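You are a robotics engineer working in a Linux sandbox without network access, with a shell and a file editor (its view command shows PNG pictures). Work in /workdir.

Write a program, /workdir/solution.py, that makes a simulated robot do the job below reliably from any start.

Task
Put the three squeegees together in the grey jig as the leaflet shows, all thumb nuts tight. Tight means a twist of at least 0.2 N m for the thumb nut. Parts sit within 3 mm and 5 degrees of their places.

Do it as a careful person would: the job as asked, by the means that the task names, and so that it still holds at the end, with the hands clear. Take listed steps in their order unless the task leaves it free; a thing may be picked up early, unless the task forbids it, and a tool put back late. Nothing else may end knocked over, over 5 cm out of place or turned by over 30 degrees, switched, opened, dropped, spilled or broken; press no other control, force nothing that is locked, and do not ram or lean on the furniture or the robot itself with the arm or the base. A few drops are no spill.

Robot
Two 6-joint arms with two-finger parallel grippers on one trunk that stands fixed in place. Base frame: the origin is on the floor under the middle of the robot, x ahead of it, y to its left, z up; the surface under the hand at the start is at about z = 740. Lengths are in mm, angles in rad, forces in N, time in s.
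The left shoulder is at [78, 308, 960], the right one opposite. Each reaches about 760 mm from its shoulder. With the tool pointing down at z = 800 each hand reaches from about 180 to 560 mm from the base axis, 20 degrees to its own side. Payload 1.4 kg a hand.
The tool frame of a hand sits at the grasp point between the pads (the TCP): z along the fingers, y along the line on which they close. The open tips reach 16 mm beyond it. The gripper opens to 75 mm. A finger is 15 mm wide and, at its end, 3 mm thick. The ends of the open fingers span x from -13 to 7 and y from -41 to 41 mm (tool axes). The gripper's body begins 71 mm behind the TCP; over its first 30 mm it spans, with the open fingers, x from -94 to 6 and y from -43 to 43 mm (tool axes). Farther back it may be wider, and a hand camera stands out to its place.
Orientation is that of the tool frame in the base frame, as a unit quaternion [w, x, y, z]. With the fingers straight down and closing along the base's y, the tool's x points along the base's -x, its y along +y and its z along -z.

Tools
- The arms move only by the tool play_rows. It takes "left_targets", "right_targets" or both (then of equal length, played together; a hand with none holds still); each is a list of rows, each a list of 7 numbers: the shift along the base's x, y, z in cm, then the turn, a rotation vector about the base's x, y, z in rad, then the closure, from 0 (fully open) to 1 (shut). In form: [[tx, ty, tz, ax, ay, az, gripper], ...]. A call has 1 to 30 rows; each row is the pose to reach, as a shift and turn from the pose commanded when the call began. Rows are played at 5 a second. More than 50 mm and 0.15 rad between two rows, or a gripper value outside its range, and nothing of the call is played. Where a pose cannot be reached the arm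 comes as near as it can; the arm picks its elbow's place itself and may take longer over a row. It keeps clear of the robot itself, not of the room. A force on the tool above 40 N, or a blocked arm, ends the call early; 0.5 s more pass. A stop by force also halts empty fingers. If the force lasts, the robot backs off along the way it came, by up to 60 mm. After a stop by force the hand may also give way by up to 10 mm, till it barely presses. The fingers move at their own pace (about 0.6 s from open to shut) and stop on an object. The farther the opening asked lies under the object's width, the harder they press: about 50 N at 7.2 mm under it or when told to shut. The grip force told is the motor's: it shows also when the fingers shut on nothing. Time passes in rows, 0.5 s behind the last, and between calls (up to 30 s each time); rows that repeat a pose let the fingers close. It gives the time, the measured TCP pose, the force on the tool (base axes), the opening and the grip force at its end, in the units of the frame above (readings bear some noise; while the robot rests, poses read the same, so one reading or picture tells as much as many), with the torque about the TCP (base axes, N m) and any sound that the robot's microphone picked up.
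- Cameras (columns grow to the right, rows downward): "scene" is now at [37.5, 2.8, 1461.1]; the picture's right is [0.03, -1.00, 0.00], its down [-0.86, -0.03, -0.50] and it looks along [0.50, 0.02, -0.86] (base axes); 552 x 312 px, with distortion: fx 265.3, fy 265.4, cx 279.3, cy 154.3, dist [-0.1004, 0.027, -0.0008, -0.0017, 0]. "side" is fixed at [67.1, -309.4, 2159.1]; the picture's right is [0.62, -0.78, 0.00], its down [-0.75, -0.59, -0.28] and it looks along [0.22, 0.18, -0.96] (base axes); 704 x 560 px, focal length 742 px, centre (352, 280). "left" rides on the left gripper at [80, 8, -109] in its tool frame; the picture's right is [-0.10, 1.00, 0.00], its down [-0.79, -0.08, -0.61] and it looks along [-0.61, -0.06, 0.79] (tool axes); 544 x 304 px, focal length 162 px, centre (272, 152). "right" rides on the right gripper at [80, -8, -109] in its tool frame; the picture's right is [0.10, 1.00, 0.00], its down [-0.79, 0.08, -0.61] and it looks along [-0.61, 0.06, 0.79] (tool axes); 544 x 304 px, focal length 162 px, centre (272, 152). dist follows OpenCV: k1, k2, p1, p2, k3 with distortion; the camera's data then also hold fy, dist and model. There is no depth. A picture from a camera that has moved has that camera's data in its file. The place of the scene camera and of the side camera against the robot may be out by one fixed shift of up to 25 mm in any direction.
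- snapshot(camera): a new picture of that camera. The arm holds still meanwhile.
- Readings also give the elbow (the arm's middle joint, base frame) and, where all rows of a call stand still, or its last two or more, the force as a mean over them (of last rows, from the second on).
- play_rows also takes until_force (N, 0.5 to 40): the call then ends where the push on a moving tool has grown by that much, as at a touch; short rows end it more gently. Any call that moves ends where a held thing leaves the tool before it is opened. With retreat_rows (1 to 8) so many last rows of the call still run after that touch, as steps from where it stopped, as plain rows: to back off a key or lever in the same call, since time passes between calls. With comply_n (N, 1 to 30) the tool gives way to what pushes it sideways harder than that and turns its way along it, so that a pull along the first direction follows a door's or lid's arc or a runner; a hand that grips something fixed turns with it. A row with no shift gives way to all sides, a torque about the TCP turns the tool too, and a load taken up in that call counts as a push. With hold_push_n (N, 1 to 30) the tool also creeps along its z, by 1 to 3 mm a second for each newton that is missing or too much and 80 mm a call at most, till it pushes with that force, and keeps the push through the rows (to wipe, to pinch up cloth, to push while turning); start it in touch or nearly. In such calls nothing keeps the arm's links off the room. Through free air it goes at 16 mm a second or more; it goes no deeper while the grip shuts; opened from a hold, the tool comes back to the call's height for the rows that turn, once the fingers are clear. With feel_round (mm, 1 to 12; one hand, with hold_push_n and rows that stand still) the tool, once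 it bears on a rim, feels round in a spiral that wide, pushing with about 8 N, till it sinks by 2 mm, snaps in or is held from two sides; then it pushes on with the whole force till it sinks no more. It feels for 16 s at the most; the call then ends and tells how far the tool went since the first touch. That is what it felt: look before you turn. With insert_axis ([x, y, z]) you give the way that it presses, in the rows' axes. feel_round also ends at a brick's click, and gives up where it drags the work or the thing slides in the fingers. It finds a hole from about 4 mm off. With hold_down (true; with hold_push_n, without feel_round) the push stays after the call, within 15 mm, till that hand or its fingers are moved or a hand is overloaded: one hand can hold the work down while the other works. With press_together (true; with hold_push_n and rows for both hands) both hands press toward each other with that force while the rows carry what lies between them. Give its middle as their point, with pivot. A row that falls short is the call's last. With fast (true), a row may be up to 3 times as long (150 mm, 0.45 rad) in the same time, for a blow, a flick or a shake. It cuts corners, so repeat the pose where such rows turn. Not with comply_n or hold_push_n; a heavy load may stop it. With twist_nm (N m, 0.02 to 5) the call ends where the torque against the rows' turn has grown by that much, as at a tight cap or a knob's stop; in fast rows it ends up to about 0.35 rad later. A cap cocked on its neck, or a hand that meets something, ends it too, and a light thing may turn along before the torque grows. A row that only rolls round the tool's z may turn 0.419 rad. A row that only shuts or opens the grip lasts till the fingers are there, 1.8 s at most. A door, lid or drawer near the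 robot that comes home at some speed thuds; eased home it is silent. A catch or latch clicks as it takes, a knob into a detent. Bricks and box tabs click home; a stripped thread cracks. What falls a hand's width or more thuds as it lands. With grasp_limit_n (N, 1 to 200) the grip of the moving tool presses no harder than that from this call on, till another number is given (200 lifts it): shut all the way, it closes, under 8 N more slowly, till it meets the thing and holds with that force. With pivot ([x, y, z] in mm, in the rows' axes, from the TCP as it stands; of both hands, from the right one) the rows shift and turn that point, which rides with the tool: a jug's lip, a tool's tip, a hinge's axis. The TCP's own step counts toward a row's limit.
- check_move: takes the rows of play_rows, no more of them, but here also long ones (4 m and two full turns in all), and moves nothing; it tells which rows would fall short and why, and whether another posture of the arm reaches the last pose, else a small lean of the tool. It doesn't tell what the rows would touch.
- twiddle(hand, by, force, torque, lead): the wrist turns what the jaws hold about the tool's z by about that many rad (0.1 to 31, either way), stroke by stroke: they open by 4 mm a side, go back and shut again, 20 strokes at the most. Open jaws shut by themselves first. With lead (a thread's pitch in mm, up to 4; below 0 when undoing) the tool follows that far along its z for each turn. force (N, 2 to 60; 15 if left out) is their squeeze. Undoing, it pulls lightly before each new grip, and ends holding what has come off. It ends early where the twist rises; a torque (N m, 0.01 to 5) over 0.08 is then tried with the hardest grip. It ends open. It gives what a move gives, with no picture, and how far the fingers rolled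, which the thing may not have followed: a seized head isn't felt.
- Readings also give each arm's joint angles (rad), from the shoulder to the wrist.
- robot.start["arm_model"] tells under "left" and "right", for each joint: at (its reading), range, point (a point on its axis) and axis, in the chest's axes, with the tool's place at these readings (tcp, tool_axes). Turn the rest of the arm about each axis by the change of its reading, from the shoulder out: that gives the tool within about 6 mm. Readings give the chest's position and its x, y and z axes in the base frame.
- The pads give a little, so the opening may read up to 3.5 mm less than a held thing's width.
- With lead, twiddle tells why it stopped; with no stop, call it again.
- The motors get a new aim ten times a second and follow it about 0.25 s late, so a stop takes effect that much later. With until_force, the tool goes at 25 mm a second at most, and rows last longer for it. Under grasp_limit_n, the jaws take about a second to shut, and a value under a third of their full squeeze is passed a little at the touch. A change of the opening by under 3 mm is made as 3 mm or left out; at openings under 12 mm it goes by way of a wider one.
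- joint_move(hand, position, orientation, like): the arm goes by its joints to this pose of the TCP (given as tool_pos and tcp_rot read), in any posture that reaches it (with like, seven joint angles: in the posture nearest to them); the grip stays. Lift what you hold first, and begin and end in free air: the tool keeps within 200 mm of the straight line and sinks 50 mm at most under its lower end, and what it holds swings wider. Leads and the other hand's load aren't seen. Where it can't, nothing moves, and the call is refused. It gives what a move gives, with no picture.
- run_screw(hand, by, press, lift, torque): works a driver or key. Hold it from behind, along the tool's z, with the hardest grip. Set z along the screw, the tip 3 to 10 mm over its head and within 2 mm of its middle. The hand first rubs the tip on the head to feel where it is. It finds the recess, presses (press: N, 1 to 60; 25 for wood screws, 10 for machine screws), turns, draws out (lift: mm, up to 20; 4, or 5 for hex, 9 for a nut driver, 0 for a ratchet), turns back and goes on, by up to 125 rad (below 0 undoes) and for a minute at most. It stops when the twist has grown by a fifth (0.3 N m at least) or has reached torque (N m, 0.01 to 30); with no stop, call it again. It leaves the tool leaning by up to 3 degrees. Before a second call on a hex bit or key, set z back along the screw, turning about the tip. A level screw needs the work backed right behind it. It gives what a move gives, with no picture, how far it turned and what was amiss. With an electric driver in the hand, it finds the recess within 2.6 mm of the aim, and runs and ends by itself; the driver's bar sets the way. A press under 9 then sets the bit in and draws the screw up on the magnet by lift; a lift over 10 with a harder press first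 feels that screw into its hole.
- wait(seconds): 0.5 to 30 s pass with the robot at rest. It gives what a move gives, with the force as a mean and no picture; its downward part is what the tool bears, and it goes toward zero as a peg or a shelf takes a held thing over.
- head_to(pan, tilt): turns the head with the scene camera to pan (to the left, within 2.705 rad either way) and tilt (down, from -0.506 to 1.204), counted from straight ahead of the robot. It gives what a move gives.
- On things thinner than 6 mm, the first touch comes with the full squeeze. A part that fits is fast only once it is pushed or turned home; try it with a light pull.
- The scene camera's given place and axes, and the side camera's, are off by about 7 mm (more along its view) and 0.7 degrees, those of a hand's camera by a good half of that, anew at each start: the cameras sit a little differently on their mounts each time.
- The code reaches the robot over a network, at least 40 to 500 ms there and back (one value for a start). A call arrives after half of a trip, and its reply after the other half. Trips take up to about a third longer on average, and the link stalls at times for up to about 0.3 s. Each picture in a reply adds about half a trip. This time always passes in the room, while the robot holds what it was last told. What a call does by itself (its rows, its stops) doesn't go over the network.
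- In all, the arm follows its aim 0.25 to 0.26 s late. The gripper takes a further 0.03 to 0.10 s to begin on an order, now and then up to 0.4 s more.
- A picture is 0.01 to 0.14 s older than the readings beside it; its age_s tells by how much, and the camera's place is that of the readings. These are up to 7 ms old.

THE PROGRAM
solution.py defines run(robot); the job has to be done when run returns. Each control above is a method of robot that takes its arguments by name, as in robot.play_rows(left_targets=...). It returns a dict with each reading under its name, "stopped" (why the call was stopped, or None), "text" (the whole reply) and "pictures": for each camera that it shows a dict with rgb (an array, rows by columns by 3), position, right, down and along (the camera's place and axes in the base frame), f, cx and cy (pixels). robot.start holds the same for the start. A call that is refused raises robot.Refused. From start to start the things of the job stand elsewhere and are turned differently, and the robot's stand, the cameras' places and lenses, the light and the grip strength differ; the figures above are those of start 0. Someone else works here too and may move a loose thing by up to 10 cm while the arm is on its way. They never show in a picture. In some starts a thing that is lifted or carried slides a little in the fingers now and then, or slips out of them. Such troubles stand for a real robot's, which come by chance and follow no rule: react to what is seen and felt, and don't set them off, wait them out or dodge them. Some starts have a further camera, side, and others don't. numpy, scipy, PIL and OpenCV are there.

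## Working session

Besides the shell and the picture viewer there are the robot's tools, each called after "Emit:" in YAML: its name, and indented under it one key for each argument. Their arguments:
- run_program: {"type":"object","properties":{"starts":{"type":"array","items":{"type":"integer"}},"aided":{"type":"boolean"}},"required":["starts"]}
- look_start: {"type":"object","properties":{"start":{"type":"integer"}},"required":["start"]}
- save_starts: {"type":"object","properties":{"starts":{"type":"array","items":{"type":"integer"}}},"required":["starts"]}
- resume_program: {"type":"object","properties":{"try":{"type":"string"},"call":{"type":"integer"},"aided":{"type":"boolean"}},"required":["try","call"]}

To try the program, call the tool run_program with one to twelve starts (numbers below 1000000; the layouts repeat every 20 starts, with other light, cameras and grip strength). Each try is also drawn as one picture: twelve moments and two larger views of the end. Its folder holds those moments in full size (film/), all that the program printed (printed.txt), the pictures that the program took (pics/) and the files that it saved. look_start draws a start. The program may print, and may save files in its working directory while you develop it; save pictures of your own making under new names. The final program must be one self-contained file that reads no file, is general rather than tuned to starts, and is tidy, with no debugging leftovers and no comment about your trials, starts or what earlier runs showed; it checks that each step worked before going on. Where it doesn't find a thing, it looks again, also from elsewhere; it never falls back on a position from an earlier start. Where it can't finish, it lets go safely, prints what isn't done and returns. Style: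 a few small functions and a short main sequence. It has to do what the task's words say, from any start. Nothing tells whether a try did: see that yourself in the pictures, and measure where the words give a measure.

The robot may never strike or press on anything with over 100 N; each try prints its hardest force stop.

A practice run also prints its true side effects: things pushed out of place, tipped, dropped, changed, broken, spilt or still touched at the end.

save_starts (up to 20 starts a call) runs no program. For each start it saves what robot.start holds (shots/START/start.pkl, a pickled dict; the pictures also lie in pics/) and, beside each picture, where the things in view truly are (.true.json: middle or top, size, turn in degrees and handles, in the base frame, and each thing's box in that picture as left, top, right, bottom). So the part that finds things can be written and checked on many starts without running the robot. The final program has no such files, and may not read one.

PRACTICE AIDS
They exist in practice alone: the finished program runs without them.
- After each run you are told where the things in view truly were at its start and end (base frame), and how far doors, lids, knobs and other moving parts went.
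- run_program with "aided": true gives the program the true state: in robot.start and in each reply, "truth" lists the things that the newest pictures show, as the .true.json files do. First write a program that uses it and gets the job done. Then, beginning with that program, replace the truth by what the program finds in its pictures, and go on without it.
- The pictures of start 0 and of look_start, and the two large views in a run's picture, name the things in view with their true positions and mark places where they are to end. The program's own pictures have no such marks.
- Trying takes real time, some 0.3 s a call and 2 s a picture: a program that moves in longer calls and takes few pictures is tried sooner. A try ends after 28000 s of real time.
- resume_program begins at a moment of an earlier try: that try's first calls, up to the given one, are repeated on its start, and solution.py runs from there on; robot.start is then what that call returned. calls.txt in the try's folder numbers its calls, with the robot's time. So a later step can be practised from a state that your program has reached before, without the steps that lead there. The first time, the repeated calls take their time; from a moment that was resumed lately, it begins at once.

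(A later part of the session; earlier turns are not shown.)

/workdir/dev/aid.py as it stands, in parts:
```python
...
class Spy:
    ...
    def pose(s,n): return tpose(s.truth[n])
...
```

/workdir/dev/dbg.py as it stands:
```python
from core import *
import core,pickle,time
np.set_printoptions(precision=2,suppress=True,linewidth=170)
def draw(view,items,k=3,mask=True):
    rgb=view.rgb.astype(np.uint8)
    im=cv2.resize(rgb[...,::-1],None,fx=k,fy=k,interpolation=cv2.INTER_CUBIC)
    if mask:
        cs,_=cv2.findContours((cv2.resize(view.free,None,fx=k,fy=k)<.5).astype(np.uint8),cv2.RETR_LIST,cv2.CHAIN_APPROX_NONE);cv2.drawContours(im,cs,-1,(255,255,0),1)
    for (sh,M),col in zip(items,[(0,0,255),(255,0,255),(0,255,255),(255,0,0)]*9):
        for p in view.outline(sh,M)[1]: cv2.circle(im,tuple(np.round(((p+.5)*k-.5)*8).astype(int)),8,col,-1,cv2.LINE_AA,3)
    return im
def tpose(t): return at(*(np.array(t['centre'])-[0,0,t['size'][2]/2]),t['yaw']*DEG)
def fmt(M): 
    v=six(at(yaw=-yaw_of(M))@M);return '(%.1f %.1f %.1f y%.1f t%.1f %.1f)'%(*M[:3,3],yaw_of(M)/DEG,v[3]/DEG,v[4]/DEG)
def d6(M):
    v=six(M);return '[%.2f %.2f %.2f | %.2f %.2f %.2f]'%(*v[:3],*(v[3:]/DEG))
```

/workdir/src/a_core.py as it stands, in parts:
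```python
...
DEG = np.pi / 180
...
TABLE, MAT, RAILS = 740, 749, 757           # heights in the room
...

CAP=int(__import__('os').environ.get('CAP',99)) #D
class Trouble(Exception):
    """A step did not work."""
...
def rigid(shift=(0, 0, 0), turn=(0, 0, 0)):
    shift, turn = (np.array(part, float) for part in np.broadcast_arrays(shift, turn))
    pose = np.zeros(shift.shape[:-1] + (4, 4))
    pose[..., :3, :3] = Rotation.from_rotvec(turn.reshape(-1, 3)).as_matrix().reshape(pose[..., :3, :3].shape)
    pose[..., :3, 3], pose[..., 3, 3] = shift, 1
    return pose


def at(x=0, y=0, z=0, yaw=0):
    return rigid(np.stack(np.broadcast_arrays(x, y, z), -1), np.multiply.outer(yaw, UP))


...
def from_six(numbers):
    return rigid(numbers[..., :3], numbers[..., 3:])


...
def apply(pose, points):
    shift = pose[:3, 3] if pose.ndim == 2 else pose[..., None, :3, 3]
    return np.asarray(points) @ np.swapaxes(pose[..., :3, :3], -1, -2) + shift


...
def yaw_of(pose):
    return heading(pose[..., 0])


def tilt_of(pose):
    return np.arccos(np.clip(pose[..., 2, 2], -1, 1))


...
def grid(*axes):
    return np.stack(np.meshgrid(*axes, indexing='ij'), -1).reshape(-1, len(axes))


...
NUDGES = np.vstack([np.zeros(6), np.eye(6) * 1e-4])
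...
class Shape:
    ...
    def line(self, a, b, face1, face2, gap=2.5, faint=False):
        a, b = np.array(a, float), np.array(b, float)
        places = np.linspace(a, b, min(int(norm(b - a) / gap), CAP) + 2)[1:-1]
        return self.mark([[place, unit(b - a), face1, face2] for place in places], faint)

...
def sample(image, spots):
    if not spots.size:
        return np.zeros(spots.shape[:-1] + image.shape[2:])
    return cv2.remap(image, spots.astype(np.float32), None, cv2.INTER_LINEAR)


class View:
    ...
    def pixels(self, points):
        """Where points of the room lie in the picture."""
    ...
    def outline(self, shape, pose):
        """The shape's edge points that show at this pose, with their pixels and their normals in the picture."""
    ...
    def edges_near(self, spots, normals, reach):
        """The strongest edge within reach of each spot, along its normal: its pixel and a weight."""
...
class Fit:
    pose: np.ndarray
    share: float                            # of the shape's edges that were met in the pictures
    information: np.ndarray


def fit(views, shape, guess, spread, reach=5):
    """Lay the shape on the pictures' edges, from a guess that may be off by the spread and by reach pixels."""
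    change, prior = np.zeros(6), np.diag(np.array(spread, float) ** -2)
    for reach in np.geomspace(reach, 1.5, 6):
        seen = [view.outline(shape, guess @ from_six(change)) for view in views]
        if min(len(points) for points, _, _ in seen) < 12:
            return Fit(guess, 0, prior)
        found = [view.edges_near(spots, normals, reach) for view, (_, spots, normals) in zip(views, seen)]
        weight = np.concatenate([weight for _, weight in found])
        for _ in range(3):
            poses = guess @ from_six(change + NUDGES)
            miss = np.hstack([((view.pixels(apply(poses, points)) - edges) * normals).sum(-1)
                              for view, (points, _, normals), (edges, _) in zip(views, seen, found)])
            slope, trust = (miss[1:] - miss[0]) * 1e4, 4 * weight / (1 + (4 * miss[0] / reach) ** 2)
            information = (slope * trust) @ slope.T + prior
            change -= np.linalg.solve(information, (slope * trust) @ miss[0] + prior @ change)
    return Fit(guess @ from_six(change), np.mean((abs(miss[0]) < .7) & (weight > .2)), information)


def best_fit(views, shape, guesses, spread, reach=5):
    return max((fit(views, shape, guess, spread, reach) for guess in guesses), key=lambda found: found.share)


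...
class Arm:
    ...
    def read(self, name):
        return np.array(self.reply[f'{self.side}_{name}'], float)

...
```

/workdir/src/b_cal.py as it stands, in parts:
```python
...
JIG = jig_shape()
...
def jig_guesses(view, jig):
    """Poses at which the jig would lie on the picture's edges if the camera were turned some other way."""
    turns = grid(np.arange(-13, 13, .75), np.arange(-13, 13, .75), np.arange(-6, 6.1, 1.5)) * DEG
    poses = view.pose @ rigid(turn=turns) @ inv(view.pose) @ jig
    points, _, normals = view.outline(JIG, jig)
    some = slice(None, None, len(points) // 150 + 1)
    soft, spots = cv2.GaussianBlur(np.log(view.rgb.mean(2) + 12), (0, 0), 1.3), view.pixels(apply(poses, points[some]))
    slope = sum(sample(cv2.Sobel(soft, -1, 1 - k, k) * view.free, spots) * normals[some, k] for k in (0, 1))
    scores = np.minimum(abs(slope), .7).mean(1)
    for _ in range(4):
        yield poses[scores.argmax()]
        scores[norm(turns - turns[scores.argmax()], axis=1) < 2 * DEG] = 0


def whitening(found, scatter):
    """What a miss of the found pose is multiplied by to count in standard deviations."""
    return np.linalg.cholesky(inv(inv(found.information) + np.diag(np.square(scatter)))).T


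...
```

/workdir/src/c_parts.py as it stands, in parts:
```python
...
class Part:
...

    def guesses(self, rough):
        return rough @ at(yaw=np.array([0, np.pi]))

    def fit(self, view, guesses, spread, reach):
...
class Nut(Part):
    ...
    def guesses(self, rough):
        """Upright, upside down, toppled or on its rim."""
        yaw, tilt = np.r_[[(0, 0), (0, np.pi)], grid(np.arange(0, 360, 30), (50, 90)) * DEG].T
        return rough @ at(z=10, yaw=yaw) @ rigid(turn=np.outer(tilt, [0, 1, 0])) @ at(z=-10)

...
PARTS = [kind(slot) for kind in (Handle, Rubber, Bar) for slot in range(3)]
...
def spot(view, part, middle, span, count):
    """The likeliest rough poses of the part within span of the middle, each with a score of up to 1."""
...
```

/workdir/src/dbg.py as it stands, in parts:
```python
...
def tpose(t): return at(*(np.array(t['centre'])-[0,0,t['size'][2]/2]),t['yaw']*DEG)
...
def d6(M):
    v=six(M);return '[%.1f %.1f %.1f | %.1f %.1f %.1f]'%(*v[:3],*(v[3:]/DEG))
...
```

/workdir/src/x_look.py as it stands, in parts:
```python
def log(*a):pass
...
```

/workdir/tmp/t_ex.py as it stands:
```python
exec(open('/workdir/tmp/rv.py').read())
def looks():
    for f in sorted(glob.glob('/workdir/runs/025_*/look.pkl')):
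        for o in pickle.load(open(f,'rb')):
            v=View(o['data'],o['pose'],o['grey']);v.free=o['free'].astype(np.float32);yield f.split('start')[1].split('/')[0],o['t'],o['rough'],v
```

View /workdir/tmp/m.png

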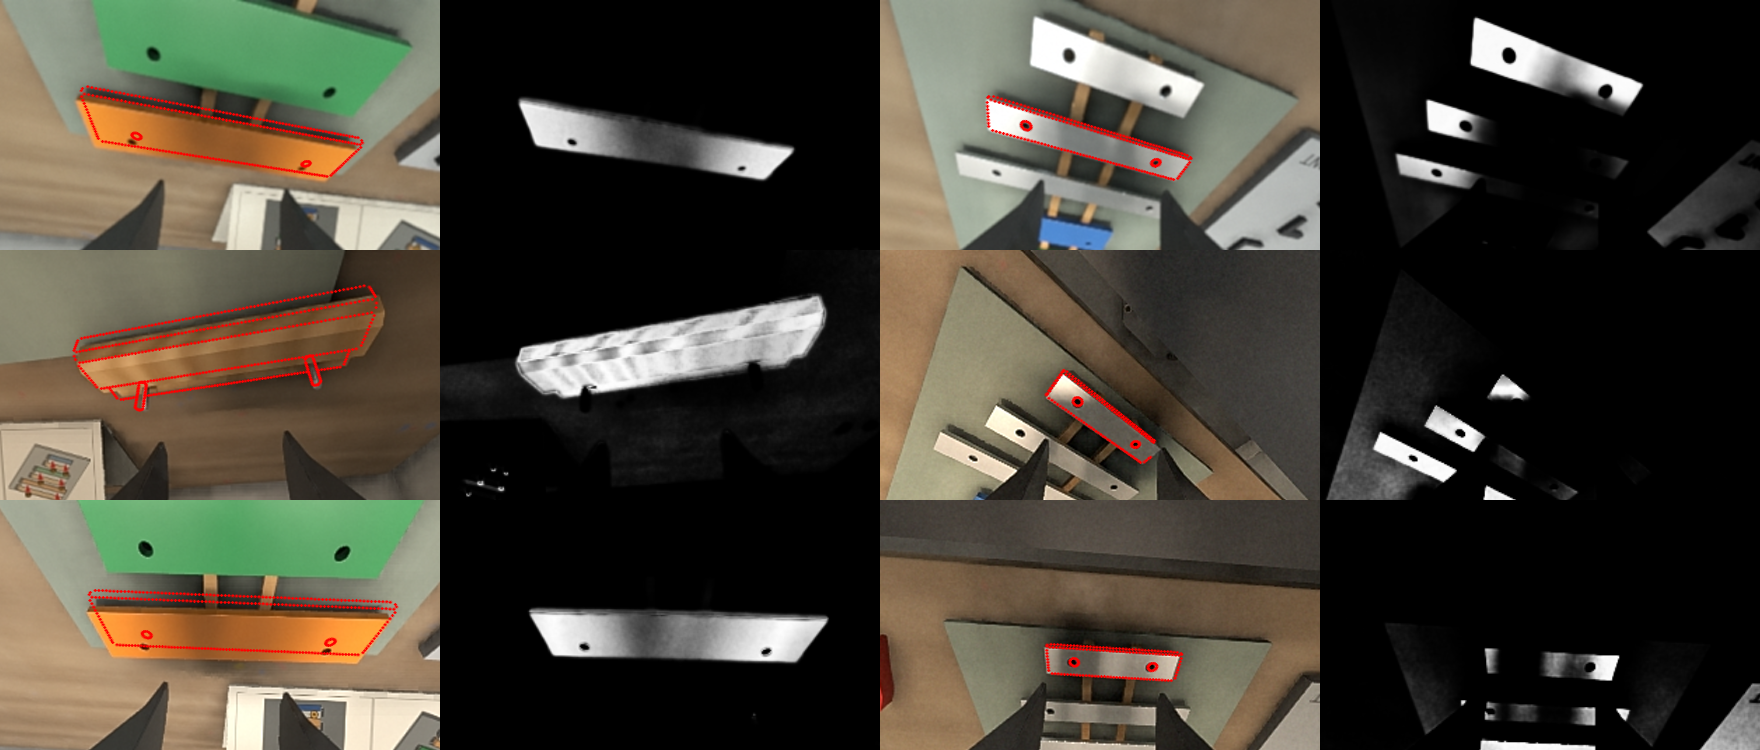

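```bash
cd /workdir && python3 - <<'E'
p='src/a_core.py';s=open(p).read()
s=s.replace("CAP=int(__import__('os').environ.get('CAP',99)) #D\n","").replace("min(int(norm(b - a) / gap), CAP) + 2","min(int(norm(b - a) / gap), 24) + 2")
s=s.replace('''    share: float                            # of the shape's edges that were met in the pictures
    information: np.ndarray


def fit(views, shape, guess, spread, reach=5):
    """Lay the shape on the pictures' edges, from a guess that may be off by the spread and by reach pixels."""
    change, prior = np.zeros(6), np.diag(np.array(spread, float) ** -2)
    for reach in np.geomspace(reach, 1.5, 6):
        seen = [view.outline(shape, guess @ from_six(change)) for view in views]
        if min(len(points) for points, _, _ in seen) < 12:
            return Fit(guess, 0, prior)
        found = [view.edges_near(spots, normals, reach) for view, (_, spots, normals) in zip(views, seen)]
        weight = np.concatenate([weight for _, weight in found])
        for _ in range(3):
            poses = guess @ from_six(change + NUDGES)
            miss = np.hstack([((view.pixels(apply(poses, points)) - edges) * normals).sum(-1)
                              for view, (points, _, normals), (edges, _) in zip(views, seen, found)])
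            slope, trust''','''    information: np.ndarray
    points: np.ndarray                      # the shape's edge points that show, and whether the picture has an edge there
    met: np.ndarray

    @property
    def share(self):
        return self.met.sum() / max(len(self.met), 1)


def fit(view, shape, guess, spread, reach):
    """Lay the shape on the picture's edges, from a guess that may be off by the spread and by reach pixels."""
    change, prior = np.zeros(6), np.diag(np.array(spread, float) ** -2)
    for reach in np.geomspace(reach, 1.5, 6):
        points, spots, normals = view.outline(shape, guess @ from_six(change))
        if len(points) < 12:
            return Fit(guess, prior, points, np.zeros(len(points), bool))
        edges, weight = view.edges_near(spots, normals, reach)
        for _ in range(3):
            miss = ((view.pixels(apply(guess @ from_six(change + NUDGES), points)) - edges) * normals).sum(-1)
            slope, trust''')
s=s.replace('''    return Fit(guess @ from_six(change), np.mean((abs(miss[0]) < .7) & (weight > .2)), information)


def best_fit(views, shape, guesses, spread, reach=5):
    return max((fit(views, shape, guess, spread, reach) for guess in guesses), key=lambda found: found.share)
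''','''    return Fit(guess @ from_six(change), information, points, (abs(miss[0]) < .7) & (weight > .2))


def best_fit(view, shape, guesses, spread, reach):
    return max((fit(view, shape, guess, spread, reach) for guess in guesses), key=lambda found: found.share)


def likeliest(view, shape, poses, count):
    """Of many similar poses, a few distinct ones at which the shape lies best on the picture's edges."""
    points, _, normals = view.outline(shape, poses[len(poses) // 2])
    some = slice(None, None, len(points) // 120 + 1)
    soft, spots = cv2.GaussianBlur(np.log(view.rgb + 12), (0, 0), 1.3), view.pixels(apply(poses, points[some]))
    slopes = [sample(cv2.Sobel(soft, -1, 1 - k, k) * view.free[..., None], spots) for k in (0, 1)]
    scores = np.minimum(abs(slopes[0] * normals[some, :1] + slopes[1] * normals[some, 1:]).max(2), .7).sum(1)
    for _ in range(count):
        best = scores.argmax()
        yield poses[best]
        scores[norm(spots - spots[best], axis=2).sum(1) < 4 * spots.shape[1]] = 0
''')
open(p,'w').write(s)
import re
for p in('src/b_cal.py','src/c_parts.py','src/d_bench.py','src/e_steps.py'):
    s=open(p).read();s=re.sub(r'fit\(\[(view|own)\]',r'fit(\1',s);open(p,'w').write(s)
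p='src/b_cal.py';s=open(p).read()
a=s.index("    poses = view.pose @ rigid(turn=turns)");b=s.index("def whitening")
s=s[:a]+"    return likeliest(view, JIG, view.pose @ rigid(turn=turns) @ inv(view.pose) @ jig, 4)\n\n\n"+s[b:]
s=s.replace("np.arange(-13, 13, .75), np.arange(-13, 13, .75), np.arange(-6, 6.1, 1.5)","np.linspace(-13, 13, 35), np.linspace(-13, 13, 35), np.linspace(-6, 6, 9)")
open(p,'w').write(s)
p='src/c_parts.py';s=open(p).read()
s=s.replace('''    def guesses(self, rough):
        return rough @ at(yaw=np.array([0, np.pi]))
''','''    def guesses(self, view, rough):
        """Poses near the rough one, either way round, that suit the picture's edges."""
        nearby = at(*grid(np.arange(-24, 25, 3), np.arange(-24, 25, 2), (-8, 0, 8), np.arange(-6, 7, 2) * DEG).T)
        return [pose for yaw in (0, np.pi) for pose in likeliest(view, self.shape, rough @ at(yaw=yaw) @ nearby, 3)]
''')
s=s.replace('''    def guesses(self, rough):
        """Upright, upside down, toppled or on its rim."""
''','''    def guesses(self, view, rough):
        """Where its colour shows: upright, upside down, toppled or on its rim."""
        rough = next((pose for pose, _ in spot(view, self, rough[:3, 3], (44, 44), 1)), rough)
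''')
s=s.replace('''        return best_fit(view, self.shape, guesses, spread, reach)
''','''        return best_fit(view, self.shape, guesses, spread, reach)

    def is_shown(self, found):
        """Whether both ends were met, which tells it from a longer or shorter part."""
        ends = (found.met[side * found.points[:, 0] > self.size[0] / 2 - 25] for side in (-1, 1))
        return found.share > .5 and all(met.sum() > .4 * len(met) for met in ends)
''')
open(p,'w').write(s)
E
cat > tmp/t_h.py <<'E'
exec(open('/workdir/tmp/t_ex.py').read())
E=[];T=[];rng=np.random.default_rng(0)
def ends(p,f): return min(f.met[s*f.points[:,0]>p.size[0]/2-25].mean() for s in(-1,1))
for st,t,rough0,v in looks():
    kind=t['name'].split()[-1];k={'100.0':0,'150.0':1,'200.0':2}.get(str(t['size'][0]),0)
    if kind not in sys.argv: continue
    ps=[p for p in PARTS if p.name.endswith(kind)][:3];p0=ps[k];out='';TP=tpose(t)
    if st=='10' and p0.name=='medium handle': TP=at(555,439,749,-87*DEG)
    for p in [p0]+([q for q in ps if q is not p0] if kind in('handle','bar') else []):
        rough=at(*(TP[:2,3]+rng.uniform(-10,10,2)),MAT,yaw_of(TP)+rng.uniform(-4,4)*DEG+np.pi*rng.integers(2))@at((p.size[0]-p0.size[0])/2*rng.choice([-1,1]));t0=time.time()
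        fs=sorted([p.fit(v,[g],p.spread,5) for g in p.guesses(v,rough)],key=lambda f:-f.share);f=p.fit(v,[fs[0].pose],p.spread,3)
        other=max([g.share for g in fs if g.pose[:3,0]@f.pose[:3,0]<0],default=0)
        out+=' | %.2f/%.2f e%.2f'%(f.share,other,ends(p,f))
        if p is p0:
            first=d6(inv(TP)@f.pose)
            if kind=='nut': E.append(apply(f.pose,[0,0,8])-t['centre']);T.append(tilt_of(f.pose)/DEG-t['tilt']);first=(E[-1],t['tilt'],round(T[-1]))
    print(st,p0.name[:8],out,first,round(time.time()-t0,1))
E
python3 tmp/t_h.py handle bar rubber
```

```text
10 long rub  | 0.99/0.76 e1.00 [2.7 3.2 3.6 | 0.8 -0.4 -0.3] 0.3
10 medium r  | 0.97/0.72 e0.97 [1.1 1.7 1.9 | 1.2 -0.4 -0.1] 0.3
10 short ru  | 0.96/0.72 e0.98 [1.0 1.2 0.8 | 0.7 -0.2 -0.1] 0.3
10 long bar  | 0.77/0.77 e0.74 | 0.52/0.52 e0.27 | 0.53/0.53 e0.34 [0.9 1.1 0.3 | -0.9 -1.4 179.7] 0.3
10 medium b  | 0.78/0.77 e0.79 | 0.50/0.54 e0.28 | 0.50/0.48 e0.42 [0.2 0.5 0.2 | -0.5 -1.5 179.8] 0.3
10 short ba  | 0.76/0.76 e0.77 | 0.47/0.47 e0.00 | 0.43/0.42 e0.16 [0.7 0.4 0.0 | -0.7 -1.1 179.4] 0.3
10 short ha  | 0.78/0.33 e0.72 | 0.49/0.33 e0.06 | 0.36/0.23 e0.09 [-3.2 2.2 3.0 | 0.9 0.8 0.1] 0.4
10 medium h  | 0.72/0.47 e0.65 | 0.58/0.47 e0.24 | 0.48/0.35 e0.00 [-2.5 1.4 3.8 | 0.6 0.3 -0.5] 0.4
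10 long han  | 0.73/0.40 e0.75 | 0.54/0.40 e0.18 | 0.46/0.41 e0.27 [1.1 2.6 9.8 | 1.4 0.1 -0.8] 0.5
18 long rub  | 1.00/0.77 e1.00 [2.3 2.3 2.6 | 0.6 -0.7 -0.2] 0.3
18 medium r  | 1.00/0.77 e1.00 [3.0 1.3 0.9 | 0.6 -0.6 -0.1] 0.3
18 short ru  | 0.99/0.76 e0.98 [0.5 1.1 0.5 | 0.4 -0.9 -0.3] 0.3
18 long bar  | 0.79/0.79 e0.74 | 0.52/0.49 e0.45 | 0.57/0.56 e0.41 [2.1 0.0 -0.3 | 0.3 -0.7 -0.3] 0.3
18 medium b  | 0.79/0.78 e0.79 | 0.62/0.60 e0.48 | 0.57/0.56 e0.11 [1.1 -0.5 -0.5 | 0.6 0.4 -180.0] 0.3
18 short ba  | 0.90/0.89 e0.86 | 0.49/0.46 e0.00 | 0.41/0.38 e0.11 [1.5 -0.8 -0.4 | -1.6 0.8 179.7] 0.3
18 medium h  | 0.80/0.39 e0.86 | 0.61/0.39 e0.35 | 0.52/0.28 e0.20 [-0.5 1.1 1.0 | 0.4 0.3 -0.1] 0.4
18 short ha  | 0.78/0.45 e0.75 | 0.44/0.31 e0.01 | 0.31/0.21 e0.02 [-0.0 0.4 1.4 | 0.3 0.2 -0.2] 0.4
18 long han  | 0.75/0.39 e0.86 | 0.47/0.38 e0.34 | 0.58/0.28 e0.29 [2.9 0.4 3.2 | 11.5 -0.8 0.1] 0.3
2 short ba  | 0.82/0.82 e0.86 | 0.41/0.42 e0.00 | 0.40/0.40 e0.07 [-1.1 1.5 -1.0 | -1.4 1.4 -179.0] 0.4
2 long bar  | 0.71/0.72 e0.69 | 0.54/0.54 e0.30 | 0.53/0.54 e0.31 [0.1 1.5 -0.0 | 0.2 1.0 -179.5] 0.2
2 medium b  | 0.75/0.75 e0.72 | 0.53/0.53 e0.43 | 0.53/0.53 e0.00 [-0.4 0.3 0.3 | 0.2 -0.7 0.5] 0.2
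2 medium r  | 0.98/0.74 e0.91 [0.3 1.7 0.9 | 0.4 -0.4 0.4] 0.3
2 short ru  | 0.99/0.77 e0.98 [0.4 1.1 0.1 | 0.3 -0.4 0.5] 0.3
2 long rub  | 1.00/0.77 e1.00 [0.5 2.3 0.5 | 0.5 -0.3 0.6] 0.3
2 medium h  | 0.73/0.35 e0.68 | 0.58/0.44 e0.26 | 0.45/0.35 e0.00 [-2.6 0.8 1.8 | -0.6 -0.2 -0.1] 0.4
2 short ha  | 0.55/0.27 e0.49 | 0.40/0.25 e0.05 | 0.25/0.20 e0.00 [2.5 -0.8 0.8 | -0.3 -1.1 0.7] 0.3
2 long han  | 0.65/0.30 e0.77 | 0.45/0.26 e0.18 | 0.44/0.29 e0.17 [3.6 1.0 4.1 | -0.2 0.4 -0.7] 0.3
7 short ba  | 0.77/0.76 e0.80 | 0.45/0.44 e0.00 | 0.40/0.35 e0.11 [2.6 -0.3 0.6 | 0.5 -0.7 0.0] 0.2
7 medium b  | 0.78/0.78 e0.78 | 0.55/0.55 e0.32 | 0.50/0.48 e0.32 [2.0 -0.0 0.9 | 1.1 0.8 -179.9] 0.2
7 long bar  | 0.77/0.77 e0.74 | 0.50/0.50 e0.41 | 0.54/0.55 e0.31 [1.4 1.4 0.7 | 1.3 0.5 -179.9] 0.2
7 short ru  | 1.00/0.77 e1.00 [1.5 1.4 1.1 | 0.4 -0.8 0.3] 0.3
7 medium r  | 0.99/0.76 e0.95 [1.7 1.9 1.6 | 0.6 -0.7 0.3] 0.3
7 long rub  | 0.99/0.76 e1.00 [2.2 5.6 5.9 | 0.9 -0.7 0.4] 0.3
7 medium h  | 0.59/0.27 e0.71 | 0.41/0.27 e0.20 | 0.39/0.24 e0.09 [-2.4 -0.3 1.6 | 1.7 0.4 -0.5] 0.4
7 short ha  | 0.71/0.47 e0.60 | 0.44/0.27 e0.01 | 0.37/0.30 e0.12 [-2.5 0.4 2.2 | 0.7 0.4 0.0] 0.4
7 long han  | 0.65/0.32 e0.66 | 0.35/0.26 e0.17 | 0.43/0.25 e0.16 [2.9 -2.0 3.6 | 0.1 -0.4 -1.0] 0.4
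9 long rub  | 0.99/0.76 e1.00 [2.7 2.8 2.0 | 0.7 -0.5 -0.2] 0.3
9 long bar  | 0.78/0.77 e0.74 | 0.50/0.49 e0.28 | 0.54/0.53 e0.34 [2.1 1.2 -0.2 | 0.2 -0.3 -0.0] 0.3
9 medium r  | 0.99/0.76 e0.95 [0.8 2.1 1.2 | 0.6 -0.6 -0.0] 0.3
9 medium b  | 0.77/0.77 e0.79 | 0.56/0.53 e0.41 | 0.52/0.53 e0.37 [0.9 1.1 -0.5 | 0.1 -0.7 -0.3] 0.2
9 short ru  | 0.97/0.74 e0.96 [1.0 1.8 0.7 | 0.7 -0.6 0.0] 0.3
9 short ba  | 0.79/0.79 e0.80 | 0.45/0.47 e0.00 | 0.23/0.23 e0.16 [1.7 0.7 -0.6 | -0.4 -0.5 -0.3] 0.3
9 short ha  | 0.75/0.45 e0.69 | 0.44/0.31 e0.00 | 0.31/0.27 e0.00 [-1.5 -0.2 1.1 | 0.6 0.3 0.1] 0.4
9 medium h  | 0.77/0.36 e0.68 | 0.64/0.35 e0.34 | 0.41/0.30 e0.16 [-1.9 0.6 1.4 | 1.0 0.5 0.1] 0.4
9 long han  | 0.77/0.38 e0.83 | 0.52/0.34 e0.39 | 0.65/0.36 e0.33 [-4.1 2.1 3.1 | 1.0 0.3 -0.2] 0.3
```

```bash
cd /workdir; ls -la . src tmp runs | head -150; cat build.sh; wc -l src/*
```

```text
.:
total 116
drwxr-xr-x 10 agent agent  4096 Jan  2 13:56 .
drwxr-xr-x 22 root  root   4096 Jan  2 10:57 ..
drwxr-xr-x  2 agent agent  4096 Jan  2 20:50 __pycache__
-rwxr-xr-x  1 agent agent   343 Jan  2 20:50 build.sh
drwxr-xr-x  3 agent agent  4096 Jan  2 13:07 dev
-rw-r--r--  1 agent agent  2528 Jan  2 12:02 lib0.py
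drwxr-xr-x  2 agent agent  4096 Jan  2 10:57 pics
drwxr-xr-x 42 agent agent  4096 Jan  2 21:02 runs
drwxr-xr-x 42 agent agent  4096 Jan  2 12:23 shots
-rw-r--r--  1 agent agent 55261 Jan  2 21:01 solution.py
drwxr-xr-x  2 agent agent  4096 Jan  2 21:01 src
drwxr-xr-x  3 agent agent  4096 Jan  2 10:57 start0
drwxr-xr-x  2 agent agent  4096 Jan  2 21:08 tmp
-rw-r--r--  1 agent agent  8424 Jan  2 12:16 vis0.py

runs:
total 168
drwxr-xr-x 42 agent agent 4096 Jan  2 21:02 .
drwxr-xr-x 10 agent agent 4096 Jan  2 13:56 ..
drwxr-xr-x  3 agent agent 4096 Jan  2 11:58 002_start1
drwxr-xr-x  4 agent agent 4096 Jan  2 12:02 003_start0
drwxr-xr-x  4 agent agent 4096 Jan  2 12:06 004_start12
drwxr-xr-x  4 agent agent 4096 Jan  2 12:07 004_start19
drwxr-xr-x  4 agent agent 4096 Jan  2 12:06 004_start6
drwxr-xr-x  4 agent agent 4096 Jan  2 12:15 005_start6
drwxr-xr-x  4 agent agent 4096 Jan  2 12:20 006_start6
drwxr-xr-x  4 agent agent 4096 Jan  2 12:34 008_start1
drwxr-xr-x  4 agent agent 4096 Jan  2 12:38 009_start1
drwxr-xr-x  4 agent agent 4096 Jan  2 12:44 010_start1
drwxr-xr-x  4 agent agent 4096 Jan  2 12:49 011_start1
drwxr-xr-x  4 agent agent 4096 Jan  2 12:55 012_start1
drwxr-xr-x  4 agent agent 4096 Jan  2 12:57 013_start1
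drwxr-xr-x  4 agent agent 4096 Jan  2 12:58 014_start1
drwxr-xr-x  4 agent agent 4096 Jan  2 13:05 015_start1
drwxr-xr-x  4 agent agent 4096 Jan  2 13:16 016_start1
drwxr-xr-x  4 agent agent 4096 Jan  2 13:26 017_start1
drwxr-xr-x  4 agent agent 4096 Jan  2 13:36 018_start1
drwxr-xr-x  4 agent agent 4096 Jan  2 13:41 019_start1
drwxr-xr-x  4 agent agent 4096 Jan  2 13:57 020_start20
drwxr-xr-x  4 agent agent 4096 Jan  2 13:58 020_start21
drwxr-xr-x  4 agent agent 4096 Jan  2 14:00 021_start20
drwxr-xr-x  4 agent agent 4096 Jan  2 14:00 021_start22
drwxr-xr-x  4 agent agent 4096 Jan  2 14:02 021_start23
drwxr-xr-x  4 agent agent 4096 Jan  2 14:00 021_start25
drwxr-xr-x  4 agent agent 4096 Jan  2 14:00 021_start27
drwxr-xr-x  4 agent agent 4096 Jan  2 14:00 021_start29
drwxr-xr-x  4 agent agent 4096 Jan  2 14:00 021_start31
drwxr-xr-x  4 agent agent 4096 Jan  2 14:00 021_start35
drwxr-xr-x  4 agent agent 4096 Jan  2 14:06 022_start23
drwxr-xr-x  4 agent agent 4096 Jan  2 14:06 022_start35
drwxr-xr-x  4 agent agent 4096 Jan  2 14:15 023_start23
drwxr-xr-x  4 agent agent 4096 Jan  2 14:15 023_start35
drwxr-xr-x  4 agent agent 4096 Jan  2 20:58 024_start0
drwxr-xr-x  4 agent agent 4096 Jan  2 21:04 025_start10
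drwxr-xr-x  4 agent agent 4096 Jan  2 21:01 025_start15
drwxr-xr-x  4 agent agent 4096 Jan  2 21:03 025_start18
drwxr-xr-x  4 agent agent 4096 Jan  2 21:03 025_start2
drwxr-xr-x  4 agent agent 4096 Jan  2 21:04 025_start7
drwxr-xr-x  4 agent agent 4096 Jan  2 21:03 025_start9

src:
total 96
drwxr-xr-x  2 agent agent  4096 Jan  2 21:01 .
drwxr-xr-x 10 agent agent  4096 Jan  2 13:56 ..
-rw-r--r--  1 agent agent 20991 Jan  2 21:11 a_core.py
-rw-r--r--  1 agent agent  6526 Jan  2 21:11 b_cal.py
-rw-r--r--  1 agent agent  5943 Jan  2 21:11 c_parts.py
-rw-r--r--  1 agent agent  6560 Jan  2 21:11 d_bench.py
-rw-r--r--  1 agent agent  1889 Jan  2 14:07 dbg.py
-rw-r--r--  1 agent agent 13749 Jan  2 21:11 e_steps.py
-rw-r--r--  1 agent agent   137 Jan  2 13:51 load.py
-rw-r--r--  1 agent agent  1189 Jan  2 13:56 x_collect.py
-rw-r--r--  1 agent agent  2558 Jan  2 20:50 x_dev.py
-rw-r--r--  1 agent agent  1119 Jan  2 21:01 x_look.py
-rw-r--r--  1 agent agent  1244 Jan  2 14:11 x_res.py

tmp:
total 188944
drwxr-xr-x  2 agent agent     4096 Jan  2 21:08 .
drwxr-xr-x 10 agent agent     4096 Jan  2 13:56 ..
-rw-r--r--  1 agent agent      943 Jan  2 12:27 a1.py
-rw-r--r--  1 agent agent     2457 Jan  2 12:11 ba.py
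-rw-r--r--  1 agent agent     3049 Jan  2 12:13 ba2.py
-rw-r--r--  1 agent agent     1403 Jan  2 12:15 ba3.py
-rw-r--r--  1 agent agent     1330 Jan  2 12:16 f1.py
-rw-r--r--  1 agent agent    12813 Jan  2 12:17 f1.txt
-rw-r--r--  1 agent agent     3563 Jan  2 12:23 fing.py
-rw-r--r--  1 agent agent     4481 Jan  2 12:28 fing2.py
-rw-r--r--  1 agent agent 91160053 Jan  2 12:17 fits.pkl
-rw-r--r--  1 agent agent 91189729 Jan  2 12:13 fits2.pkl
-rw-r--r--  1 agent agent      753 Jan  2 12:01 kin0.py
-rw-r--r--  1 agent agent     2271 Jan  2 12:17 km.py
-rw-r--r--  1 agent agent      420 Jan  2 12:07 l19
-rw-r--r--  1 agent agent      408 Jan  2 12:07 l6
-rw-r--r--  1 agent agent  1064146 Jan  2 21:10 m.png
-rw-r--r--  1 agent agent  2387475 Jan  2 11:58 m0.png
-rw-r--r--  1 agent agent  2604840 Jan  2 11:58 m1.png
-rw-r--r--  1 agent agent      731 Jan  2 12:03 mont.py
-rw-r--r--  1 agent agent      314 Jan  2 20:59 pm.py
-rw-r--r--  1 agent agent     1131 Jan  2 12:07 rect.py
-rw-r--r--  1 agent agent      825 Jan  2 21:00 rv.py
-rw-r--r--  1 agent agent     1949 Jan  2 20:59 sh.py
-rw-r--r--  1 agent agent      416 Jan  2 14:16 sv.py
-rw-r--r--  1 agent agent     1620 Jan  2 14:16 t_col.py
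-rw-r--r--  1 agent agent     1313 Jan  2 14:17 t_det.py
-rw-r--r--  1 agent agent      307 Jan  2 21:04 t_ex.py
-rw-r--r--  1 agent agent     1281 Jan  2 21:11 t_h.py
-rw-r--r--  1 agent agent      512 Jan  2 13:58 t_ik.py
-rw-r--r--  1 agent agent      634 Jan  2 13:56 t_jig.py
-rw-r--r--  1 agent agent      787 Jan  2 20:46 t_mat.py
-rw-r--r--  1 agent agent     1650 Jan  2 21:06 t_nut.py
-rw-r--r--  1 agent agent     1944 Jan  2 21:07 t_nut2.py
-rw-r--r--  1 agent agent      864 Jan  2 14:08 t_res.py
-rw-r--r--  1 agent agent     1805 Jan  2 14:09 t_res2.py
-rw-r--r--  1 agent agent     1197 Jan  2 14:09 t_res3.py
-rw-r--r--  1 agent agent     1949 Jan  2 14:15 t_res4.py
-rw-r--r--  1 agent agent      279 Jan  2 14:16 t_sv.py
-rw-r--r--  1 agent agent      655 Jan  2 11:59 tab.py
-rw-r--r--  1 agent agent      218 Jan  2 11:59 z.py
-rw-r--r--  1 agent agent   712471 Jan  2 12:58 z1.png
-rw-r--r--  1 agent agent  4187956 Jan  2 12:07 z2.png
#!/bin/bash
# build.sh            -> the final file
# build.sh 'settings' -> the development file
cd /workdir
if [ $# -gt 0 ]; then (cat src/[a-e]_*.py src/dbg.py; echo 'RESUME=None;SKIP=();STOP=99;TRIES=4'; echo "$1"; cat src/x_dev.py) > solution.py
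else cat src/[a-f]_*.py | grep -v '#D$' > solution.py; fi
python3 -m py_compile solution.py
  437 src/a_core.py
  115 src/b_cal.py
  114 src/c_parts.py
  136 src/d_bench.py
   27 src/dbg.py
  291 src/e_steps.py
    2 src/load.py
   21 src/x_collect.py
   46 src/x_dev.py
   24 src/x_look.py
   17 src/x_res.py
 1230 total
```

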